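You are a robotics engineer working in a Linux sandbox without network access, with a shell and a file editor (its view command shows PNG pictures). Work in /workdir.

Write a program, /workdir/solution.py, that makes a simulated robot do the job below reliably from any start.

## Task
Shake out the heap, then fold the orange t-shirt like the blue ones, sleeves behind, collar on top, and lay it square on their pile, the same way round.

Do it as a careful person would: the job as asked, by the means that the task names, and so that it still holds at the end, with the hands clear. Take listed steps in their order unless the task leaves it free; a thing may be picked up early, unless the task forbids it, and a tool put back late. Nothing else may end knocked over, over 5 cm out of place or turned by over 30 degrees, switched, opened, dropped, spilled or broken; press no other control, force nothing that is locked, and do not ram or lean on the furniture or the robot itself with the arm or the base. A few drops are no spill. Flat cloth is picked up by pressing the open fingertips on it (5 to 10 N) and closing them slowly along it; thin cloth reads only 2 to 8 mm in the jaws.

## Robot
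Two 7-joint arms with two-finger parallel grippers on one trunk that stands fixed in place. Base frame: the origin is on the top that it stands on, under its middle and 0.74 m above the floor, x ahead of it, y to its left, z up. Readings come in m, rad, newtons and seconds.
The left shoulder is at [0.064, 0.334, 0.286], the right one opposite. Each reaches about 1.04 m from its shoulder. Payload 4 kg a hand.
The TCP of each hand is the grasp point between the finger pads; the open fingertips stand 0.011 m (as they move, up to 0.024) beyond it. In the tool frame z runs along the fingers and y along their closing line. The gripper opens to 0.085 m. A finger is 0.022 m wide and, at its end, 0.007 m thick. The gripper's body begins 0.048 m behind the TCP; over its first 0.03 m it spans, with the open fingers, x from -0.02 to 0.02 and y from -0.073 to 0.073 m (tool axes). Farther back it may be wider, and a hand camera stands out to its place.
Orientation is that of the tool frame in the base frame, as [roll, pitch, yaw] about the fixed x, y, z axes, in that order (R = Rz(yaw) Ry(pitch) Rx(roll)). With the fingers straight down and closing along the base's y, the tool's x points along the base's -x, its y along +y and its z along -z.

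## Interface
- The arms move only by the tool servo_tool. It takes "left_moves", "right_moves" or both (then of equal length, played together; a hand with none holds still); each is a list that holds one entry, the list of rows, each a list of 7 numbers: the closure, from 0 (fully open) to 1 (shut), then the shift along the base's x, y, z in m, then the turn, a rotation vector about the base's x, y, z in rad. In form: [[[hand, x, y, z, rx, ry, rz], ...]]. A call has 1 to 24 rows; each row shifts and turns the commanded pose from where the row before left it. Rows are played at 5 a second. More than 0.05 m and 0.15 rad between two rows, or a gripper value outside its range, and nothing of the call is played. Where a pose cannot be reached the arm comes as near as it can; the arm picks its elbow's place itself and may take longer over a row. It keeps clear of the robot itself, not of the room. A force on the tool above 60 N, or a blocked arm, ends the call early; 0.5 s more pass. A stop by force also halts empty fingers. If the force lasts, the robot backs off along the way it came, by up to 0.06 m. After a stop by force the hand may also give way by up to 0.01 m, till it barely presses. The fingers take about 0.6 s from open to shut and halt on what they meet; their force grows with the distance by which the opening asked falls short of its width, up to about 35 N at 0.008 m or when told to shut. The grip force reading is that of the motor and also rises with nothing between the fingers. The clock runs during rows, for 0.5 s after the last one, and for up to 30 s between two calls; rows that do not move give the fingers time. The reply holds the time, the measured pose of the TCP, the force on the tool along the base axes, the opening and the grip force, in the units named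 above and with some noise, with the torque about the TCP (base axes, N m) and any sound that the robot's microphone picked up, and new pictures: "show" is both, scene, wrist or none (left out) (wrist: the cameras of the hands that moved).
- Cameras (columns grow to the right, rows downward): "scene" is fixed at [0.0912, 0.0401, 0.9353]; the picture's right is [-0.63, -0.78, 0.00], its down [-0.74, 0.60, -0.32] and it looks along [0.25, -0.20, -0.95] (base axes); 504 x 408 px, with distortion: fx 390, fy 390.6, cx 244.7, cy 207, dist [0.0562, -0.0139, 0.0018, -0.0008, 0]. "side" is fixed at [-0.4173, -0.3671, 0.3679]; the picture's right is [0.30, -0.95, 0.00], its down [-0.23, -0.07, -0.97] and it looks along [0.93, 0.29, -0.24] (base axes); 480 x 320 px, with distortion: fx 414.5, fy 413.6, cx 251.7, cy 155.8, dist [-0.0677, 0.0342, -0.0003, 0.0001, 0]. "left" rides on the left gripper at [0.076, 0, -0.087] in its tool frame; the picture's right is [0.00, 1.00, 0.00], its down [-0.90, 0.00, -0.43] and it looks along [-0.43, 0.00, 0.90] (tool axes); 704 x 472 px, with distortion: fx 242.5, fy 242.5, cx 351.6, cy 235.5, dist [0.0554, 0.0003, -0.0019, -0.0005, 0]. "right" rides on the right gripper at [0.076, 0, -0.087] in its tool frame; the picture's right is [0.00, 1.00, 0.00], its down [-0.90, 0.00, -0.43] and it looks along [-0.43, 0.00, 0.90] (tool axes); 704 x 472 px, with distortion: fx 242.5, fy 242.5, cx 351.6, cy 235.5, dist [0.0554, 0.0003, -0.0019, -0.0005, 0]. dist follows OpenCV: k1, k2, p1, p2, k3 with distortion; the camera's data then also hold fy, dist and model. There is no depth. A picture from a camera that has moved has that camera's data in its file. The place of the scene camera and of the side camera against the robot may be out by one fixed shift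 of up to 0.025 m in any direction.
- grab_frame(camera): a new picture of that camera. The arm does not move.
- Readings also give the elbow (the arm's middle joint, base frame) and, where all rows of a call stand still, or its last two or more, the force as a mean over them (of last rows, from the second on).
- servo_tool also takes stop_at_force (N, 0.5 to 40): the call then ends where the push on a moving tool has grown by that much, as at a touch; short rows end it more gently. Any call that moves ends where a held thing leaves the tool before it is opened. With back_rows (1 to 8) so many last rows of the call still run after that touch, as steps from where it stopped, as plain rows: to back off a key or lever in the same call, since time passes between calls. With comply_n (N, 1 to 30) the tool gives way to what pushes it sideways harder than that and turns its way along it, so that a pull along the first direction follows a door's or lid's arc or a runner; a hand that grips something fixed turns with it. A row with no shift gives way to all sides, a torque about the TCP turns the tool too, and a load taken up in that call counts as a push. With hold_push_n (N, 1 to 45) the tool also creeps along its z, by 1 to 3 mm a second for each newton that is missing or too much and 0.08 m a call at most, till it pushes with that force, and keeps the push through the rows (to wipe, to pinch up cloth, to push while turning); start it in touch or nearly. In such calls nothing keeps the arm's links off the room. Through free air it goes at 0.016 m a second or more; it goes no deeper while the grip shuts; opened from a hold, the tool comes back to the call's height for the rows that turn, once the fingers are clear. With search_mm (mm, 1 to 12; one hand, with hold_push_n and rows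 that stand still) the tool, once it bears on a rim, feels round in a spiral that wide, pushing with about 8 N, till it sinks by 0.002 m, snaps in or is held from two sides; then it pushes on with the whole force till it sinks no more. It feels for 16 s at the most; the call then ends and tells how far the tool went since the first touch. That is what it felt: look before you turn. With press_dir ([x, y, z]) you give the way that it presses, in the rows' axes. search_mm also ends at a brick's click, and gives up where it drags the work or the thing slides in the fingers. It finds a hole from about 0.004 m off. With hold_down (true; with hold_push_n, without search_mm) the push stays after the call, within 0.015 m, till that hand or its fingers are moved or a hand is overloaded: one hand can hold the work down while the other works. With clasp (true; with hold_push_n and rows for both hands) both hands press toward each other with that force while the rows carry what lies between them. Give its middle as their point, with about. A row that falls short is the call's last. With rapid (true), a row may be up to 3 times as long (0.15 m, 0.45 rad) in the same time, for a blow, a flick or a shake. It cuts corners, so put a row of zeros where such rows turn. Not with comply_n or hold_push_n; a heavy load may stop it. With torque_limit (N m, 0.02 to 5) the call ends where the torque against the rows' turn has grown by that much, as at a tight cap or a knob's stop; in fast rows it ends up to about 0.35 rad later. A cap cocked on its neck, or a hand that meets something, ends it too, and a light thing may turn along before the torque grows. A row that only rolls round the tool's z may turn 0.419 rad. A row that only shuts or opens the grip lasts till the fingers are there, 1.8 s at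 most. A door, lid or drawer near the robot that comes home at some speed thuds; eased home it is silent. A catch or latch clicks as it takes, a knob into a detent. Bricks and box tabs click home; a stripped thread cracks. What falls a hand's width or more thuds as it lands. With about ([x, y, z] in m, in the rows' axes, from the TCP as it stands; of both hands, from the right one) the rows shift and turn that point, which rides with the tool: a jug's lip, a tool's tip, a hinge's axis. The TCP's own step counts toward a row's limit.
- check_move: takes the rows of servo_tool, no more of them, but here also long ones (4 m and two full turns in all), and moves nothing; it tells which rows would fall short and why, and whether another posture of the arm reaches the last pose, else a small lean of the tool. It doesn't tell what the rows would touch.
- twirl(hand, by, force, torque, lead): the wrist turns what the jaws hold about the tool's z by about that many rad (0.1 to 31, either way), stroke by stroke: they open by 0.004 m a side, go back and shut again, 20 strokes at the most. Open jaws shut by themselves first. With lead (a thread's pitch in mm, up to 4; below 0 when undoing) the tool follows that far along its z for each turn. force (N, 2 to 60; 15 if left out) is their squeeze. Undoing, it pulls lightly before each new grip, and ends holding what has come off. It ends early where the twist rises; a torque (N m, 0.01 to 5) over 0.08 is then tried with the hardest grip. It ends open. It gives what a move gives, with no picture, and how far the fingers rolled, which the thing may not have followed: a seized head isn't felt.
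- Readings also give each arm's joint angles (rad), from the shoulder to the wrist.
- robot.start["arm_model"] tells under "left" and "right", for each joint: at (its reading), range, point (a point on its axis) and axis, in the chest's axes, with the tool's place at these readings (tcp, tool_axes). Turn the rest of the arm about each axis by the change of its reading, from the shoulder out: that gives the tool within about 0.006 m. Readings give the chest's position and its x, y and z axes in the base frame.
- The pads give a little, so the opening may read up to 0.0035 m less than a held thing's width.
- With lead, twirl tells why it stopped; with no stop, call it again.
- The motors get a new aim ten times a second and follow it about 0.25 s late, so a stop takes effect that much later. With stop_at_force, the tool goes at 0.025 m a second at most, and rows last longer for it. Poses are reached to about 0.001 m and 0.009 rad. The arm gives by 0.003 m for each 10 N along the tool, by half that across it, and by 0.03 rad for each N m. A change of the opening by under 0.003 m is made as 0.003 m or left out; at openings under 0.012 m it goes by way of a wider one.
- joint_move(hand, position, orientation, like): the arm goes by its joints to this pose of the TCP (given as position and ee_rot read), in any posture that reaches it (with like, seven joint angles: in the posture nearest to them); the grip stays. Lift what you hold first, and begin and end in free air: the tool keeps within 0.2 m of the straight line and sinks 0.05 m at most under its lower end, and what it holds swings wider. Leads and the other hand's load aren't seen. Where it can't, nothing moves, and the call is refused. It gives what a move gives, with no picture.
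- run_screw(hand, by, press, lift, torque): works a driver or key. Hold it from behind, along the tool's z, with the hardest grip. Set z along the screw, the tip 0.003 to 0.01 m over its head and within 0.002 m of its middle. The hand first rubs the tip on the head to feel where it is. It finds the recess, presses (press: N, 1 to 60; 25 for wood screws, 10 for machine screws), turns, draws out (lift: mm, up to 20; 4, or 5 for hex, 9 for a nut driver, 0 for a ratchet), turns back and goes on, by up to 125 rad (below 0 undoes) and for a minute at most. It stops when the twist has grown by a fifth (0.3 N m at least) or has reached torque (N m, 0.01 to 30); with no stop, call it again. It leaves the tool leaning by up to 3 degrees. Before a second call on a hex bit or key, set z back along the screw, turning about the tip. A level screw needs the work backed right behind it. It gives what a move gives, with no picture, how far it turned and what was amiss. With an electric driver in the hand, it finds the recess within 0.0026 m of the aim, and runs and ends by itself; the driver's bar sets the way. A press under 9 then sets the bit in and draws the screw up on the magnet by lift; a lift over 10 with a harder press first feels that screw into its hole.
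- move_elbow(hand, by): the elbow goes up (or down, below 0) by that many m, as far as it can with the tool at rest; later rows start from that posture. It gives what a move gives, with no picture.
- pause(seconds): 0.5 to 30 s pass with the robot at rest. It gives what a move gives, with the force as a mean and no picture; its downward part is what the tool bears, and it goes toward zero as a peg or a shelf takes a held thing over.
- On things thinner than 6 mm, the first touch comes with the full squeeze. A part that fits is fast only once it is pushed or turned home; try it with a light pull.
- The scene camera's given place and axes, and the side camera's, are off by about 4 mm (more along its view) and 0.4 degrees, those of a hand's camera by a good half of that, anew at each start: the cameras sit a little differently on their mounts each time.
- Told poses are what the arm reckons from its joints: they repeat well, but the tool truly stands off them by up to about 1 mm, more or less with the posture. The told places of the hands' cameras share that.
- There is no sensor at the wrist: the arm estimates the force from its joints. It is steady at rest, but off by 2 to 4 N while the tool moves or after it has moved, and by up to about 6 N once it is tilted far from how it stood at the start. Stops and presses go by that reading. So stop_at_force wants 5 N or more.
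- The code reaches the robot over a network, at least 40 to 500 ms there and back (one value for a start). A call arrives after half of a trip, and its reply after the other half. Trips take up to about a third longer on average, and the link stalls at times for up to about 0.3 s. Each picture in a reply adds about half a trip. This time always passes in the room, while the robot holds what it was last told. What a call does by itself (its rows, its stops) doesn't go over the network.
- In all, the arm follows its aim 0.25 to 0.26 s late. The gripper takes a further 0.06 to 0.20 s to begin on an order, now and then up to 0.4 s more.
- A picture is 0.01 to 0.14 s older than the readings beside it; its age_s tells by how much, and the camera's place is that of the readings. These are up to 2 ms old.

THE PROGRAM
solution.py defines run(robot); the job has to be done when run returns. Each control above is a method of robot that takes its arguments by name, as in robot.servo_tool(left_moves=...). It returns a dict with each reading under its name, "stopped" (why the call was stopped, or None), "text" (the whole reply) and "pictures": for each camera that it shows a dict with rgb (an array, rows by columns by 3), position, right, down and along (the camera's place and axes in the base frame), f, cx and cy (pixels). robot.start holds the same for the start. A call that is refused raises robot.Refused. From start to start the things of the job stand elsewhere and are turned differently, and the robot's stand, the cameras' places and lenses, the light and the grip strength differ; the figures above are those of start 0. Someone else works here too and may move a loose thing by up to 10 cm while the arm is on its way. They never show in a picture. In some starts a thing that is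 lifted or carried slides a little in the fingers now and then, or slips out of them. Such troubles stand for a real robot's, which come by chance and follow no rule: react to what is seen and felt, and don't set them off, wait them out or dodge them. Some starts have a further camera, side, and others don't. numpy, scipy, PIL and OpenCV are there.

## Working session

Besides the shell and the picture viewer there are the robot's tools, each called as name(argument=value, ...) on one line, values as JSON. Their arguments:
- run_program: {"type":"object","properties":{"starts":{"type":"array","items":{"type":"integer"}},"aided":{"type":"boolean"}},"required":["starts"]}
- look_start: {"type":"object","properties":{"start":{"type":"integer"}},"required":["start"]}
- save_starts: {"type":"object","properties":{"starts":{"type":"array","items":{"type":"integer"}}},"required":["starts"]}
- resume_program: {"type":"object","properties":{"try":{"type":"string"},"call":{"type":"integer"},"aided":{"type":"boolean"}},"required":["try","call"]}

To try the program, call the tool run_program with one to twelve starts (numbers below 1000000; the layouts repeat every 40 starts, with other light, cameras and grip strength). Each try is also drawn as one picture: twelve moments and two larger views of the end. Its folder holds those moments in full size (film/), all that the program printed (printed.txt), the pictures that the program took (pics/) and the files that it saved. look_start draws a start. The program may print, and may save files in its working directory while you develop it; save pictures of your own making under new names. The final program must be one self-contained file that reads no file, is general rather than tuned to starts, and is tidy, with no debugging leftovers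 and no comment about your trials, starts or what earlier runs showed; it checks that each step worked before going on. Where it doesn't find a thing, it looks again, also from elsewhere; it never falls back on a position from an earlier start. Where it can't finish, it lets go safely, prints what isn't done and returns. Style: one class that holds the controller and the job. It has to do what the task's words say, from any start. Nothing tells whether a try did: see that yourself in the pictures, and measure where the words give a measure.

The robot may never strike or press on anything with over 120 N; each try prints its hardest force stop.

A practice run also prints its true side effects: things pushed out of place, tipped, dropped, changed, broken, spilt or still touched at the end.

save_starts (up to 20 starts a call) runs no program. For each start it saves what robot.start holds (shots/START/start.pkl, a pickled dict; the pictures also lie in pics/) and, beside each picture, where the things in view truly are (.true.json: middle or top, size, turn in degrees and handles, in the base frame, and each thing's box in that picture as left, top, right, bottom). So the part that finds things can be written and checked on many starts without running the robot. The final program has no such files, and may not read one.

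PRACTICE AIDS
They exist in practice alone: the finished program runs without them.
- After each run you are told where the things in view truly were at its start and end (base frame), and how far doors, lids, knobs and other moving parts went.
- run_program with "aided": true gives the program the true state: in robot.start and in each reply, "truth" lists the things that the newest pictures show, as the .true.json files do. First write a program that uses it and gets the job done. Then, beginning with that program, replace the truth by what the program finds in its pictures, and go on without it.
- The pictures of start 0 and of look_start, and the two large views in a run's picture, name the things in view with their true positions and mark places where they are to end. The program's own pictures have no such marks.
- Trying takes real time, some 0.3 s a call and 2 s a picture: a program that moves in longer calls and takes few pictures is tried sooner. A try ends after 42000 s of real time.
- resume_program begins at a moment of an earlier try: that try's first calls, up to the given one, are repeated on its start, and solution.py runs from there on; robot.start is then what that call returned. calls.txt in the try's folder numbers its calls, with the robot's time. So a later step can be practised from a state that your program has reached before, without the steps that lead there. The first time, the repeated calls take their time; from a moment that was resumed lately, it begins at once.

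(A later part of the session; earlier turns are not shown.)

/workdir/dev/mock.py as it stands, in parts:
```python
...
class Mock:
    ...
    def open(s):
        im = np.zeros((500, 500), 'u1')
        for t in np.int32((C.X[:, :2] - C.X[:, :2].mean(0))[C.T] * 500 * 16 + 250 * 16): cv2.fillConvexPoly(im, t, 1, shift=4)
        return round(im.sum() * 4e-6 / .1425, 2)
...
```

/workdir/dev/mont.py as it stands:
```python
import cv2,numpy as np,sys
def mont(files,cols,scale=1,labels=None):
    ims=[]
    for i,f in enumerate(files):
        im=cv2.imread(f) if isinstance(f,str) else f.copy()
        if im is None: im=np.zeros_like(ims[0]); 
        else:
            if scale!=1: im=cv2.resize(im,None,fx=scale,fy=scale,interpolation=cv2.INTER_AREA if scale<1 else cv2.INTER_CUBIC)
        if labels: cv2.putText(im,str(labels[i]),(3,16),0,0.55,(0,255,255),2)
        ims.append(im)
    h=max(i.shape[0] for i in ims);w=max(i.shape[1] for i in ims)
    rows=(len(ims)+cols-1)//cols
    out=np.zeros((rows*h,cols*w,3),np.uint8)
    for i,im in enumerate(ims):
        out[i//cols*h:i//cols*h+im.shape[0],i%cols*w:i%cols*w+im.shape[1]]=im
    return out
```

```bash
cd /workdir; cat dev/p/6_job.py dev/dbg.py
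```

```text
    # Spreading the shirt

    @staticmethod
    def tip(cloth, point, inset=0.018, gap=0.05):
        near = cloth.points[norm(cloth.points - point, axis=1) < 0.06]
        out = unit(point - near.mean(0))
        return Spot(point - inset * out, heading(out), False, gap)

    def tips(self, cloth, origin):
        """The points of the shirt that stick out, those farthest from an origin first."""
        points = cloth.outline[cv2.convexHull(cloth.outline.astype(np.float32),
                                              returnPoints=False)[:, 0]]
        found = []
        for point in points[np.argsort(-norm(points - origin, axis=1))]:
            if all(norm(point - other) > 0.05 for other in found):
                found.append(point)
        return found

    def draw_out(self, cloth, held):
        """Hang the shirt from the point farthest from where it was held, and drag it out."""
        tips = self.tips(cloth, held)[:5]
        plans = []
        for tip in tips:
            plan = self.plan_lay(BY_ONE_TIP, [self.tip(cloth, tip, 0.016)])
            plans.append((plan.cost - 300 * norm(tip - held), plan))
            if plan.cost < 15:
                break
        plan = min(plans, key=lambda pair: pair[0])[1]
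        held, = self.lay(cloth, BY_ONE_TIP, plan)
        return self.look_at_lay(BY_ONE_TIP, plan.choice), held

    def shake_out(self):
        """Shake the heap out till it lies with one fold at most. Returns it and its shape.

        What hangs lowest from any point is a corner or a cuff, and what hangs lowest from
        that lies diagonally opposite.
        """
        cloth = self.look()
        held = cloth.points.mean(0)
        for count in range(8):
            cloth, held = self.draw_out(cloth, held)
            far = self.tips(cloth, held)[0]
            near = self.tips(cloth, far)[0]
            if count == 0 or norm(far - near) < 0.42 - 0.01 * count:
                continue
            plan = self.plan_lay(BY_THE_ENDS, [self.tip(cloth, point) for point in (near, far)])
            if plan.spots is None:
                continue
            held = self.lay(cloth, BY_THE_ENDS, plan)
            cloth = self.look_at_lay(BY_THE_ENDS, plan.choice)
            shape = self.recognise(cloth, plan.choice.drag)
            if shape.match > 0.86:
                return cloth, shape
            held = plan.choice.end + 0.3 * plan.choice.drag
        raise Setback("the shirt does not come open")

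    def find_hem(self, cloth, shape):
        """Lay the shirt down by its sleeves. Returns it and the hem's corners, its left first."""
        face_up = bool(shape.face_up)
        for attempt in range(3):
            has_cuffs, has_corners = (all(point is not None for point in points)
                                      for points in (shape.cuffs, shape.corners))
            if has_corners and (attempt or not has_cuffs):
                return cloth, shape.corners[::-1] if face_up else shape.corners
            if not has_cuffs:
                break
            cuffs = shape.cuffs[::-1] if face_up else shape.cuffs
            plan = self.plan_lay(BY_THE_SLEEVES, [self.tip(cloth, cuff, 0.022, 0.06)
                                                  for cuff in cuffs])
            self.lay(cloth, BY_THE_SLEEVES, plan)
            cloth = self.look_at_lay(BY_THE_SLEEVES, plan.choice)
            shape = self.recognise(cloth, plan.choice.drag)
            if shape.match < 0.86:
                break
            face_up = plan.choice.side < 0 if shape.face_up is None else shape.face_up
        raise Setback("the hem is not to be found")

    def hem_spots(self, cloth, corners):
        along = unit(corners[1] - corners[0])
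        out = left_of(along) * np.sign(left_of(along) @ (corners[0] - cloth.points.mean(0)))
        spots = []
        for corner, inward in zip(corners, (along, -along)):
            points = local(corner + 0.024 * inward, out, cloth.points)
            edge = points[(abs(points[:, 0]) < 0.008) & (abs(points[:, 1]) < 0.06), 1]
            depth = 0.026 - (edge.max() if len(edge) else 0)
            spots.append(Spot(corner + 0.024 * inward - depth * out, heading(out), True, 0.036))
        return spots

    def spread(self, cloth, corners):
        """Lay the shirt down by its hem till it is flat and face down, with room to fold."""
        for attempt in range(5):
            spots = self.hem_spots(cloth, corners)
            hold, plan = BY_THE_HEM, self.plan_lay(BY_THE_HEM, spots)
            if plan.cost > 40:
                detour = self.plan_lay(TO_CHANGE_HANDS, spots)
                if detour.cost + 30 * (attempt + 1) < plan.cost or plan.spots is None:
                    hold, plan = TO_CHANGE_HANDS, detour
            held = self.lay(cloth, hold, plan)
            lay = plan.choice
            cloth = self.look_at_lay(hold, lay)
            flat = self.fit_flat(cloth, -lay.drag)
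            face_up = area(cloth.star) > 0.001
            if hold == BY_THE_HEM and not face_up and self.is_flat(cloth, flat, attempt):
                return cloth, flat
            corners = [self.tip_near(cloth, point, unit(unit(point - lay.end) + lay.drag))
                       for point in held]
            if area(cloth.mask) < 0.09 or any(corner is None for corner in corners):
                break
            if face_up != (lay.side > 0):
                corners.reverse()
        raise Setback("the shirt does not lie flat")

    @staticmethod
    def is_flat(cloth, flat, leniency):
        x = local(flat.hem, flat.ahead, cloth.points)[:, 0]
        return flat.share > 0.92 - 0.03 * leniency and min(x.max(), -x.min()) > 0.172 - 0.01 * leniency

    # Folding

    def look_at_flat(self, flat, start=0.0):
        cloth = self.look(place(flat.hem, flat.ahead, [(0, start), (0, LENGTH)]))
        return cloth, local(flat.hem, flat.ahead, cloth.points)

    def edge_spot(self, flat, point, out, gap=0.036):
        """A spot at an edge, given in the flat shirt's axes."""
        return Spot(place(flat.hem, flat.ahead, point), heading(place(0, flat.ahead, out)), True, gap)

    def turn_over(self, cloth, spots, targets, bulge, z):
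        """Pinch spots and swing them through upright arcs to their targets."""
        def ways(taken, grasps, _):
            shares = np.linspace(0, 1, 9)[1:]
            result = {}
            for (hand, spot), target in zip(taken.items(), targets):
                grasp, line = grasps[hand], target - spot.point
                result[hand] = moved(
                    np.tile(grasp, (8, 1)),
                    grasp[XY] + np.outer(1 - np.cos(np.pi * shares), target - grasp[XY]) / 2,
                    grasp[Z] + (z - grasp[Z]) * shares + bulge * norm(line) * np.sin(np.pi * shares),
                    lean=np.outer(1 - shares, grasp[LEAN]) + 0.3 * np.outer(shares, unit(line)))
            return result

        plan = self.plan(spots, lambda hands: [(0, None)], ways)
        self.pinch(cloth, plan)
        self.follow(ways(plan.spots, self.at, None))
        self.release(plan.spots, 0.012 * unit(targets[0] - spots[0].point), gap=0.03)

    def fold_side(self, cloth, flat, side):
        """Fold in what lies beyond the fold line on one side. Returns the shirt."""
        for _ in range(3):
            x, y = (local(flat.hem, flat.ahead, cloth.points) * (side, 1)).T
            beyond = x > FOLD_LINE + 0.024
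            rows = []
            if np.sum(beyond & (y < 0.2)) > 10:
                rows.append(max(y[beyond].min(), -0.005) + 0.022)
            if np.sum(beyond & (y >= 0.2)) > 10:
                rows.append(y[np.argmax((x + 0.4 * y) * beyond * (y >= 0.2))] - 0.024)
            if not rows:
                return cloth
            points = np.array([(x[abs(y - row) < 0.008].max() - 0.026, row) for row in rows])
            points[:, 0] = np.maximum(points[:, 0], FOLD_LINE + 0.005)
            if len(rows) == 2 and rows[1] - rows[0] < 0.13:
                points = points[1:]
            targets = np.c_[2 * FOLD_LINE - points[:, 0], points[:, 1]] * (side, 1)
            self.turn_over(cloth, [self.edge_spot(flat, point * (side, 1), (side, 0))
                                   for point in points],
                           place(flat.hem, flat.ahead, targets), 0.35, 0.04)
            cloth, _ = self.look_at_flat(flat)
        raise Setback("a side does not stay folded")

    def fold_hem(self, cloth, flat):
        """Fold the hem up to the shoulders. Returns the shirt."""
        x, y = local(flat.hem, flat.ahead, cloth.points).T
        left, right = np.percentile(x[y < 0.08], (2, 98))
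        hem = np.median([y[abs(x - column) < 0.004].min()
                         for column in np.linspace(left + 0.03, right - 0.03, 7)])
        points = np.array([(left + 0.026, hem + 0.028), (right - 0.026, hem + 0.028)])
        targets = np.c_[points[:, 0] - points[:, 0].mean(), np.full(2, y.max() - 0.047)]
        self.turn_over(cloth, [self.edge_spot(flat, point, (0, -1), 0.04) for point in points],
                       place(flat.hem, flat.ahead, targets), 0.33, 0.048)
        cloth, points = self.look_at_flat(flat, LENGTH / 2)
        width, length = np.ptp(points, axis=0)
        if width > 0.235 or not 0.19 < length < 0.27:
            raise Setback("the folded shirt has the wrong size")
        return cloth

    # Stacking

    def stack(self, cloth, flat):
        """Take the folded shirt by its fold and turn it over on to the pile."""
        x, y = local(flat.hem, flat.ahead, cloth.points).T
        left, right = np.percentile(x[y < y.min() + 0.07], (2, 98))
        points = np.array([(column, y[abs(x - column) < 0.008].min() + 0.026)
                           for column in (left + 0.022, right - 0.022)])
        spots = [self.edge_spot(flat, point, (0, -1), 0.04) for point in points]
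        length, span = y.max() - points[:, 1].mean(), norm(points[0] - points[1]) + 0.004
        path = np.array([(length + 0.035, length + 0.075, 0), (length + 0.01, length + 0.015, 0),
                         (0.5 * length, 0.55 * length + 0.015, 0.1), (0.03, 0.055, 0.3),
                         (0, 0.04, 0.3)]) + (0, PILE_HEIGHT, 0)
        pile = self.pile
        lay = Lay(pile.centre - pile.collar * (length / 2 - 0.013), -pile.collar, 1)

        def ways(taken, grasps, _):
            down = self.hang_poses(taken, grasps, lay, span, None, path)
            lifted = {hand: moved(grasps[hand], grasps[hand][XY] + 0.6 * length * flat.ahead,
                                  path[0, 1]) for hand in taken}
            over = self.carry(lifted, {hand: way[0] for hand, way in down.items()})
            return {hand: np.vstack([
                moved(grasps[hand], z=0.06), (grasps[hand] + lifted[hand]) / 2, lifted[hand],
                over[hand][2:], down[hand]]) for hand in taken}

        plan = self.plan(spots, lambda hands: [(0, None)], ways)
        self.pinch(cloth, plan)
        self.follow(ways(plan.spots, self.at, None), step=0.035)
        self.release(HANDS, 0.015 * lay.drag, gap=0.04)

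    def check_stack(self):
        pile = self.pile
        corners = np.array([(-0.5, -0.5), (0.5, 0.5)]) * pile.size
        cloth = self.look(place(pile.centre, pile.collar, corners), PILE_HEIGHT + 0.008)
        points = local(pile.centre, pile.collar, cloth.points)
        edges = np.percentile(points, (1, 99), axis=0)
        if abs(edges - corners).max() > 0.022 or area(cloth.star) < 0.001:
            raise Setback("the shirt does not lie square on the pile")

    def do_job(self):
        if self.pile is None:
            self.survey()
        cloth, corners = self.find_hem(*self.shake_out())
        cloth, flat = self.spread(cloth, corners)
        for side in (1, -1):
            cloth = self.fold_side(cloth, flat, side)
        cloth = self.fold_hem(cloth, flat)
        self.find_pile(self.pile.centre)
        self.stack(cloth, flat)
        self.check_stack()

    def work(self):
        """Do the job, starting over after a setback for as long as there is time."""
        while True:
            try:
                self.do_job()
                break
            except Setback as setback:
                self.let_go()
                if self.reading["t"] > TIME_LIMIT:
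                    print(f"The shirt is not folded on the pile: {setback}.")
                    break
        self.play({hand: [moved(here, z=max(here[Z], 0.25))] for hand, here in self.at.items()})


def run(robot):
    ShirtFolder(robot).work()


import time, pickle, traceback
CAP = 5200
MOCK = False
class Stop(Exception): pass
class Spy:
    def __init__(s, robot, owner): s.robot, s.owner, s.start, s.Refused, s.n = robot, owner, robot.start, robot.Refused, 0
    def __getattr__(s, k):
        def call(**kw):
            s.n += 1
            r = getattr(s.robot, k)(**kw); o = s.owner
            o.hist.append((k, kw, {a: b for a, b in r.items() if a != "pictures"}))
            for t in r.get("truth") or []:
                if "orange" in t["name"]: o.truth = t
            if r.get("stopped"): o.log("    stopped:", r["stopped"][:90], [r[h + "_force"] for h in HANDS])
            if k == "joint_move": o.log("    joint_move", kw["hand"], np.round(kw["like"], 2), r[kw["hand"] + "_joint angles"])
            if k == "grab_frame": o.pic = r["pictures"][kw["camera"]]["rgb"]
            return r
        return call
def px(p): i = (np.asarray(p) - GRID[0, 0]) / CELL; return (int(699 - i[1]), int(499 - i[0]))
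class Dbg(ShirtFolder):
    def __init__(s, robot):
        s.f = open("log.txt", "w"); s.t0 = time.time(); s.hist = []; s.n = 0; s.truth = None; s.tag = "heap"; s.im = None; s.raw = robot
        super().__init__(Spy(robot, s))
    def log(s, *a): print(*a, file=s.f, flush=True)
    def say(s, tag):
        L = s.reading
        s.log(f"[{L['t']:.0f}s {time.time()-s.t0:.0f} #{s.robot.n}] {tag}", *[f"{h[0]} {np.round(L[h+'_position'],3).tolist()} F{L[h+'_force']} w{L[h+'_grip_width']}" for h in HANDS])
    def save(s, bgr, tag):
        s.n += 1; s.file = f"m{s.n:02d}_{tag}.png"; cv2.imwrite(s.file, bgr)
    def snap(s, tag):
        if MOCK: s.raw.shot(tag); s.save(s.raw.film[-1], "s" + tag); return
        cam = "side" if "side" in s.robot.start["pictures"] else "scene"
        s.save(s.robot.grab_frame(camera=cam)["pictures"][cam]["rgb"][..., ::-1], "s" + tag)
    def play(s, ways, **kw):
        goal = {h: np.array(w[-1]) for h, w in ways.items()}
        r = super().play(ways, **kw)
        for h in goal:
            m = s.measured(h); e = norm(m[XYZ] - goal[h][XYZ]); a = (rotation(m) * rotation(goal[h]).inv()).magnitude()
            if not r and (e > .007 or a > .08): s.log("    SHORT", h, round(e, 3), round(a, 2), goal[h].round(2), s.reading[h + "_joint angles"])
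        return r
    def route(s, ways, start=None, fixed_end=False):
        r = super().route(ways, start, fixed_end)
        if start is None and not fixed_end and r[0] > 12: s.log("    route cost", round(r[0], 1))
        return r
    def look(s, expected=None, height=None):
        c = super().look(expected, height); s.say("looked " + s.tag)
        s.im = c.view.rgb[::-1, ::-1, ::-1].copy(); s.save(s.im, s.tag); s.top = s.file
        t = s.truth
        if t: s.log("   truth", {k: np.round(t[k], 3).tolist() for k in ("own_corners", "neck", "lies_open", "top_z") if k in t}, "area", round(area(c.mask), 3), "star", round(area(c.star), 4))
        pickle.dump(s.hist, open("hist.pkl", "wb"))
        if time.time() - s.t0 > CAP: raise Stop
        return c
    def survey(s):
        super().survey(); s.say("surveyed"); s.log("   table", round(area(s.edge_distance > 0), 3))
        np.save("edge.npy", s.edge_distance.astype("f2"))
    def find_pile(s, near): super().find_pile(near); s.log("   pile", s.pile.centre.round(3), np.degrees(heading(s.pile.collar)).round(1), s.pile.size.round(3))
    def plan(s, spots, choices, ways):
        t = time.time(); p = super().plan(spots, choices, ways)
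        s.log(f"   plan {p.cost:.1f} ({time.time()-t:.1f}s)", [q.point.round(3).tolist() for q in spots], p.spots and {h[0]: p.grasps[h][:6].round(2).tolist() for h in p.spots}, p.choice and (p.choice.end.round(2).tolist(), int(np.degrees(heading(p.choice.drag))), int(p.choice.side)))
        return p
    def pinch(s, cloth, plan):
        if plan.spots and s.im is not None:
            for h, q in plan.spots.items():
                g = plan.grasps[h]; m = g[XY] + s.sweep(q, g); j = left_of(towards(g[YAW])) * q.gap / 2
                cv2.line(s.im, px(m - j), px(m + j), (0, 0, 255) if h == "left" else (255, 0, 0), 1)
            cv2.imwrite(s.top, s.im)
        super().pinch(cloth, plan); s.say("pinched")
    def still_there(s, cloth, hand, point):
        r = super().still_there(cloth, hand, point)
        if not r: s.save(s.view(hand).rgb[::-1, ::-1, ::-1], "moved")
        return r
    def stretch(s, limit):
        a = norm(s.at["left"][XY] - s.at["right"][XY]); r = super().stretch(limit); s.say(f"stretched {a:.3f} -> {r:.3f}"); return r
    def lay(s, cloth, hold, plan):
        s.tag = {BY_ONE_TIP: "rope", BY_THE_ENDS: "diam", BY_THE_SLEEVES: "sleeves", BY_THE_HEM: "flat", TO_CHANGE_HANDS: "swap"}.get(hold, "lay")
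        r = super().lay(cloth, hold, plan); s.say("laid"); return r
    def recognise(s, cloth, drag):
        r = super().recognise(cloth, drag); s.log("   shape", round(float(r.match), 2), r.face_up, [p is not None for p in r.corners + r.cuffs]); return r
    def fit_flat(s, cloth, collar):
        r = super().fit_flat(cloth, collar); x = local(r.hem, r.ahead, cloth.points)[:, 0]
        s.log("   flat", r.hem.round(3), np.degrees(heading(r.ahead)).round(1), round(r.share, 2), round(x.min(), 3), round(x.max(), 3)); return r
    def look_at_flat(s, flat, start=0.0):
        c, q = super().look_at_flat(flat, start); s.log("   extent", q.min(0).round(3), q.max(0).round(3)); return c, q
    def fold_side(s, *a): s.tag = "side"; return super().fold_side(*a)
    def fold_hem(s, *a): s.tag = "half"; return super().fold_hem(*a)
    def stack(s, *a): s.tag = "end"; return super().stack(*a)
    def release(s, *a, **k):
        if s.tag in ("end",): s.snap("down")
        return super().release(*a, **k)
    def check_stack(s):
        try: super().check_stack(); s.log("STACK OK")
        except Setback as e: s.log("STACK BAD", e)
        raise Stop
    def do_job(s):
        try: super().do_job()
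        except Setback as e: s.say("SETBACK " + str(e)[:80]); s.tag = "again"; raise
def run(robot):
    e = Dbg(robot)
    try: e.work()
    except Stop: pass
    except Exception: e.log(traceback.format_exc()); print("error")
    pickle.dump(e.hist, open("hist.pkl", "wb")); e.say("end")
```

```bash
cd /workdir; ls runs; grep -n "getcwd\|variant\|VAR" dev/e4.py | head; cat dev/build.py; cat dev/sh2.py
```

```text
003_start10
004_start0
004_start1
004_start13
004_start17
004_start2
004_start24
004_start3
004_start31
004_start39
004_start5
004_start7
004_start9
005_start10
005_start13
005_start17
005_start2
005_start24
005_start25
005_start30
005_start32
005_start33
005_start34
005_start5
005_start64
007_start112
007_start152
007_start192
007_start232
007_start272
007_start312
007_start352
007_start392
007_start432
007_start472
007_start512
007_start72
008_start112
008_start152
008_start192
008_start232
008_start272
008_start312
008_start352
008_start392
008_start432
008_start472
008_start512
008_start72
mock_start0
mock_start12
mock_start20
mock_start29
mock_start32
2:VAR = {0.0146: "HO.a", 0.0446: "HO.b", 0.0848: "HO.side", 0.0787: "HO.d", 0.0587: "CO.a", 0.0934: "CO.drag", 0.0644: "CO.carry", 0.0559: "UL.a", 0.0234: "FU.a", 0.0221: "CO.fold", 0.0568: "HO.c", 0.0168: "UL.low"}
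206:        self.v = VAR.get(round(self.robot.start["left_position"][1], 4), "HO.a"); self.log("variant", self.v); print(self.v)
import glob,sys
src=''.join(open(f).read() for f in sorted(glob.glob('/workdir/dev/p/[0-9]_*.py')))
open('/workdir/dev/core.py','w').write(src)
if len(sys.argv)>1:
    open('/workdir/solution.py','w').write(src+(open('/workdir/dev/'+sys.argv[1]+'.py').read() if sys.argv[1]!='final' else ''))
"""sh2.py run regex out starts scale cols: all pictures of tries, cropped round the shirt"""
import sys,glob,re; sys.path.insert(0,'/workdir/dev')
from mont import *
run,pat,out=sys.argv[1:4]; S=sys.argv[4].split(',') if sys.argv[4]!='all' else sorted([d.split('start')[1] for d in glob.glob(f'/workdir/runs/{run}_start*')],key=int)
sc=float(sys.argv[5]); cols=int(sys.argv[6]); wrap=len(sys.argv)>7; N=290; tiles=[]
for s in S:
    r=[]
    for f in sorted(glob.glob(f'/workdir/runs/{run}_start{s}/m*.png'),key=lambda f:int(re.search(r'/m(\d+)',f)[1])):
        if not re.search(pat,f.split('/')[-1]): continue
        im=cv2.imread(f); a=im.astype(int); m=((a[...,2]>1.7*a[...,0])&(a[...,2]>110)).astype('u1'); m=cv2.morphologyEx(m,cv2.MORPH_OPEN,np.ones((5,5)))
        n,l,st,c=cv2.connectedComponentsWithStats(m); k=1+np.argmax(st[1:,4]) if n>1 else 0; x,y=st[k,:2]+st[k,2:4]//2
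        im=cv2.copyMakeBorder(im,N,N,N,N,0)[y+N//2:y+N//2+N,x+N//2:x+N//2+N].copy()
        cv2.putText(im,s+' '+f.split('/')[-1][1:-4],(3,20),0,.7,(0,255,255),2); r.append(im)
    tiles+=r if wrap else r+[np.zeros((N,N,3),'u1')]*(-len(r)%cols)
cv2.imwrite(f'/workdir/v/{out}.png',mont(tiles,cols,sc))
```

```bash
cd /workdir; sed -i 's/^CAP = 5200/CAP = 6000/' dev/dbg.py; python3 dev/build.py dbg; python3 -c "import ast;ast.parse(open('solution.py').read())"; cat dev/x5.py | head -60
```

```text
import sys,time; sys.path.insert(0,'/workdir/dev')
import mock; from mock import Mock, os
S=int(sys.argv[1]); mode=sys.argv[2] if len(sys.argv)>2 else ''
G={}; exec(open('/workdir/dev/core.py').read()+open('/workdir/dev/dbg.py').read().replace('MOCK = False','MOCK = True'),G)
class Proxy:
    def __init__(s,m): s.m=m; s.start=m.start; s.Refused=m.Refused; s.film=m.film; s.shot=m.shot
    def __getattr__(s,k): return lambda **kw: getattr(s.m,k)(**kw)
d=f'/workdir/runs/mock_start{S}'; os.system(f'rm -rf {d}'); os.makedirs(d); os.chdir(d)
m=Mock(S,bend=.018); t=time.time(); G['run'](Proxy(m))
open('log.txt','a').write('\n'.join(map(str,m.notes))+f'\nmingap {m.mingap} t {m.t} real {time.time()-t}\n')
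```

run_program(starts=[32,13,34,2,0,1,3,6,12,20,29,39], aided=true)

```text
start 32: the program ran to its end; ended at 538 s after 228 calls; force stops 1, the hardest at 72 N; side effects: none; picture: runs/009_start32/film.png
truly, at the start (base frame, m): orange t-shirt middle [0.371, -0.108, 0.028], its own corners (two of the hem, then the upper outer ends) [[0.434, -0.09, 0.002], [0.363, -0.031, 0.002], [0.323, -0.024, 0.001], [0.452, -0.154, 0.001]], the middle of its top edge [0.275, -0.143, 0.002], 20% lying open; folded blue t-shirt middle [0.427, 0.242, 0.031], turned 84.0 degrees; folded blue t-shirt middle [0.429, 0.256, 0.01], turned 81.0 degrees
truly, at the end (base frame, m): orange t-shirt middle [0.233, -0.08, 0.008], its own corners (two of the hem, then the upper outer ends) [[0.092, 0.139, 0.011], [0.4, 0.124, 0.013], [0.381, -0.216, 0.005], [0.116, -0.2, 0.018]], the middle of its top edge [0.227, -0.287, 0.009], 79% lying open; folded blue t-shirt middle [0.427, 0.242, 0.031], turned 84.0 degrees; folded blue t-shirt middle [0.429, 0.256, 0.01], turned 81.0 degrees

start 13: the program ran to its end; ended at 1156 s after 657 calls; force stops 2, the hardest at 71 N; side effects: none; picture: runs/009_start13/film.png
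truly, at the start (base frame, m): orange t-shirt middle [0.248, -0.122, 0.027], its own corners (two of the hem, then the upper outer ends) [[0.244, -0.132, 0.001], [0.288, -0.093, 0.001], [0.319, -0.067, 0.002], [0.179, -0.182, 0.001]], the middle of its top edge [0.355, -0.111, 0.003], 24% lying open
truly, at the end (base frame, m): orange t-shirt middle [0.259, -0.072, 0.015], its own corners (two of the hem, then the upper outer ends) [[0.501, 0.066, 0.008], [0.292, -0.098, 0.024], [0.058, -0.094, 0.001], [0.246, -0.07, 0.001]], the middle of its top edge [0.151, -0.156, 0.002], 36% lying open

start 34: the program ran to its end; ended at 486 s after 217 calls; force stops 0; side effects: none; picture: runs/009_start34/film.png
truly, at the start (base frame, m): orange t-shirt middle [0.299, 0.089, 0.028], its own corners (two of the hem, then the upper outer ends) [[0.235, 0.075, 0.002], [0.302, 0.012, 0.002], [0.341, 0.002, 0.001], [0.222, 0.141, 0.001]], the middle of its top edge [0.397, 0.117, 0.002], 20% lying open; folded blue t-shirt middle [0.369, 0.449, 0.031], turned 65.0 degrees; folded blue t-shirt middle [0.375, 0.45, 0.01], turned 63.0 degrees
truly, at the end (base frame, m): orange t-shirt middle [0.379, 0.456, 0.057], its own corners (two of the hem, then the upper outer ends) [[0.303, 0.429, 0.072], [0.333, 0.592, 0.002], [0.333, 0.507, 0.047], [0.337, 0.461, 0.053]], the middle of its top edge [0.264, 0.49, 0.043], 29% lying open; folded blue t-shirt middle [0.369, 0.449, 0.031], turned 65.0 degrees

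start 2: the program ran to its end; ended at 477 s after 214 calls; force stops 0; side effects: none; picture: runs/009_start2/film.png
truly, at the start (base frame, m): orange t-shirt middle [0.349, 0.042, 0.028], its own corners (two of the hem, then the upper outer ends) [[0.284, 0.043, 0.002], [0.334, -0.034, 0.002], [0.37, -0.052, 0.001], [0.286, 0.11, 0.001]], the middle of its top edge [0.451, 0.046, 0.002], 20% lying open; folded blue t-shirt middle [0.437, 0.457, 0.031], turned 91.0 degrees; folded blue t-shirt middle [0.438, 0.466, 0.01], turned 88.0 degrees
truly, at the end (base frame, m): orange t-shirt middle [0.343, -0.03, 0.005], its own corners (two of the hem, then the upper outer ends) [[0.342, -0.299, 0.004], [0.097, -0.13, 0.006], [0.256, 0.125, 0.001], [0.518, -0.048, 0.007]], the middle of its top edge [0.453, 0.132, 0.003], 90% lying open; folded blue t-shirt middle [0.437, 0.457, 0.031], turned 91.0 degrees; folded blue t-shirt middle [0.438, 0.466, 0.01], turned 88.0 degrees

start 0: the program ran to its end; ended at 763 s after 382 calls; force stops 0; side effects: none; picture: runs/009_start0/film.png
truly, at the start (base frame, m): orange t-shirt middle [0.171, -0.182, 0.028], its own corners (two of the hem, then the upper outer ends) [[0.127, -0.133, 0.002], [0.105, -0.222, 0.002], [0.116, -0.261, 0.001], [0.178, -0.089, 0.001]], the middle of its top edge [0.243, -0.254, 0.002], 20% lying open; folded blue t-shirt middle [0.504, 0.055, 0.031], turned 34.0 degrees; folded blue t-shirt middle [0.514, 0.061, 0.01], turned 31.0 degrees
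truly, at the end (base frame, m): orange t-shirt middle [0.233, -0.227, 0.012], its own corners (two of the hem, then the upper outer ends) [[0.035, -0.098, 0.002], [0.061, -0.163, 0.002], [0.391, -0.26, 0.001], [0.362, -0.138, 0.001]], the middle of its top edge [0.376, -0.271, 0.015], 44% lying open

start 1: the program ran to its end; ended at 495 s after 206 calls; force stops 0; side effects: none; picture: runs/009_start1/film.png
truly, at the start (base frame, m): orange t-shirt middle [0.208, -0.172, 0.027], its own corners (two of the hem, then the upper outer ends) [[0.209, -0.182, 0.001], [0.228, -0.127, 0.001], [0.241, -0.089, 0.002], [0.177, -0.259, 0.001]], the middle of its top edge [0.295, -0.109, 0.003], 24% lying open; folded blue t-shirt middle [0.559, 0.057, 0.031], turned 53.0 degrees; folded blue t-shirt middle [0.56, 0.061, 0.01], turned 51.0 degrees
truly, at the end (base frame, m): orange t-shirt middle [0.276, 0.074, 0.011], its own corners (two of the hem, then the upper outer ends) [[0.073, 0.102, 0.002], [0.26, 0.142, 0.002], [0.357, 0.045, 0.016], [0.224, -0.142, 0.008]], the middle of its top edge [0.399, -0.026, 0.008], 63% lying open
truly, parts that move: spares box right front ear turns from 90 (shut) to 0 (open) degrees: -0 at the start, -0 to -0 on the way, -0 at the end

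start 3: the program ran to its end; ended at 508 s after 244 calls; force stops 0; side effects: none; picture: runs/009_start3/film.png
truly, at the start (base frame, m): orange t-shirt middle [0.167, -0.134, 0.027], its own corners (two of the hem, then the upper outer ends) [[0.166, -0.145, 0.001], [0.201, -0.098, 0.001], [0.226, -0.067, 0.002], [0.11, -0.206, 0.001]], the middle of its top edge [0.27, -0.103, 0.003], 24% lying open; folded blue t-shirt middle [0.438, 0.062, 0.031], turned 27.0 degrees; folded blue t-shirt middle [0.446, 0.063, 0.01], turned 25.0 degrees
truly, at the end (base frame, m): orange t-shirt middle [0.239, 0.008, 0.009], its own corners (two of the hem, then the upper outer ends) [[0.0, 0.108, 0.006], [0.287, 0.162, 0.001], [0.395, -0.016, 0.009], [0.126, -0.202, 0.002]], the middle of its top edge [0.37, -0.131, 0.002], 74% lying open
truly, parts that move: spares box right front ear turns from 90 (shut) to 0 (open) degrees: -0 at the start, -0 to -0 on the way, -0 at the end; spares box right side turns from 90 (shut) to 0 (open) degrees: 0 at the start, 0 to 0 on the way, 0 at the end; spares box right back ear turns from 90 (shut) to 0 (open) degrees: 0 at the start, 0 to 0 on the way, 0 at the end

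start 6: the program ran to its end; ended at 428 s after 205 calls; force stops 0; side effects: none; picture: runs/009_start6/film.png
truly, at the start (base frame, m): orange t-shirt middle [0.193, -0.197, 0.027], its own corners (two of the hem, then the upper outer ends) [[0.203, -0.196, 0.001], [0.15, -0.173, 0.001], [0.113, -0.155, 0.002], [0.276, -0.236, 0.001]], the middle of its top edge [0.139, -0.104, 0.003], 24% lying open; folded blue t-shirt middle [0.479, -0.007, 0.031], turned 64.0 degrees; folded blue t-shirt middle [0.481, -0.002, 0.01], turned 61.0 degrees
truly, at the end (base frame, m): orange t-shirt middle [0.229, -0.081, 0.012], its own corners (two of the hem, then the upper outer ends) [[0.077, 0.07, 0.002], [0.183, -0.084, 0.001], [0.319, -0.341, 0.016], [0.223, 0.133, 0.007]], the middle of its top edge [0.194, -0.117, 0.017], 41% lying open

start 12: the program ran to its end; ended at 1147 s after 531 calls; force stops 0; side effects: none; picture: runs/009_start12/film.png
truly, at the start (base frame, m): orange t-shirt middle [0.16, -0.191, 0.027], its own corners (two of the hem, then the upper outer ends) [[0.15, -0.196, 0.001], [0.209, -0.198, 0.001], [0.249, -0.201, 0.002], [0.068, -0.185, 0.001]], the middle of its top edge [0.244, -0.258, 0.003], 24% lying open; folded blue t-shirt middle [0.449, -0.006, 0.031], turned 50.0 degrees; folded blue t-shirt middle [0.452, -0.001, 0.01], turned 47.0 degrees
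truly, at the end (base frame, m): orange t-shirt middle [0.219, -0.109, 0.013], its own corners (two of the hem, then the upper outer ends) [[0.335, -0.367, 0.009], [0.245, -0.118, 0.021], [0.109, 0.095, 0.003], [0.212, -0.127, 0.001]], the middle of its top edge [0.131, 0.014, 0.002], 35% lying open

start 20: the program ran to its end; ended at 459 s after 220 calls; force stops 0; side effects: none; picture: runs/009_start20/film.png
truly, at the start (base frame, m): orange t-shirt middle [0.146, -0.165, 0.028], its own corners (two of the hem, then the upper outer ends) [[0.181, -0.221, 0.002], [0.218, -0.137, 0.002], [0.214, -0.097, 0.001], [0.124, -0.256, 0.001]], the middle of its top edge [0.086, -0.083, 0.002], 20% lying open; folded blue t-shirt middle [0.441, 0.029, 0.031], turned 54.0 degrees; folded blue t-shirt middle [0.441, 0.033, 0.01], turned 51.0 degrees
truly, at the end (base frame, m): orange t-shirt middle [0.224, -0.099, 0.014], its own corners (two of the hem, then the upper outer ends) [[0.067, 0.1, 0.003], [0.268, 0.03, 0.005], [0.332, -0.297, 0.001], [0.196, -0.006, 0.001]], the middle of its top edge [0.268, -0.198, 0.001], 40% lying open

start 29: the program ran to its end; ended at 330 s after 161 calls; force stops 0; side effects: child tee is still touched; picture: runs/009_start29/film.png
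truly, at the start (base frame, m): orange t-shirt middle [0.081, -0.151, 0.028], its own corners (two of the hem, then the upper outer ends) [[0.137, -0.119, 0.002], [0.055, -0.079, 0.002], [0.014, -0.081, 0.001], [0.17, -0.177, 0.001]], the middle of its top edge [-0.004, -0.208, 0.002], 20% lying open; folded blue t-shirt middle [0.412, 0.053, 0.031], turned 56.0 degrees; folded blue t-shirt middle [0.412, 0.056, 0.01], turned 53.0 degrees
truly, at the end (base frame, m): orange t-shirt middle [0.137, -0.119, 0.019], its own corners (two of the hem, then the upper outer ends) [[0.331, -0.254, 0.002], [0.257, -0.175, 0.003], [0.016, -0.054, 0.014], [0.164, -0.128, 0.001]], the middle of its top edge [0.002, -0.034, 0.059], 28% lying open

start 39: the program ran to its end; ended at 1099 s after 543 calls; force stops 0; side effects: none; picture: runs/009_start39/film.png
truly, at the start (base frame, m): orange t-shirt middle [0.173, -0.066, 0.027], its own corners (two of the hem, then the upper outer ends) [[0.176, -0.077, 0.001], [0.19, -0.02, 0.001], [0.201, 0.019, 0.002], [0.149, -0.155, 0.001]], the middle of its top edge [0.256, 0.002, 0.003], 24% lying open; folded blue t-shirt middle [0.476, 0.147, 0.031], turned 53.0 degrees; folded blue t-shirt middle [0.477, 0.151, 0.01], turned 51.0 degrees
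truly, at the end (base frame, m): orange t-shirt middle [0.226, 0.026, 0.016], its own corners (two of the hem, then the upper outer ends) [[0.455, -0.105, 0.002], [0.25, 0.008, 0.002], [0.115, 0.178, 0.019], [0.253, 0.067, 0.001]], the middle of its top edge [0.067, 0.081, 0.022], 34% lying open
```

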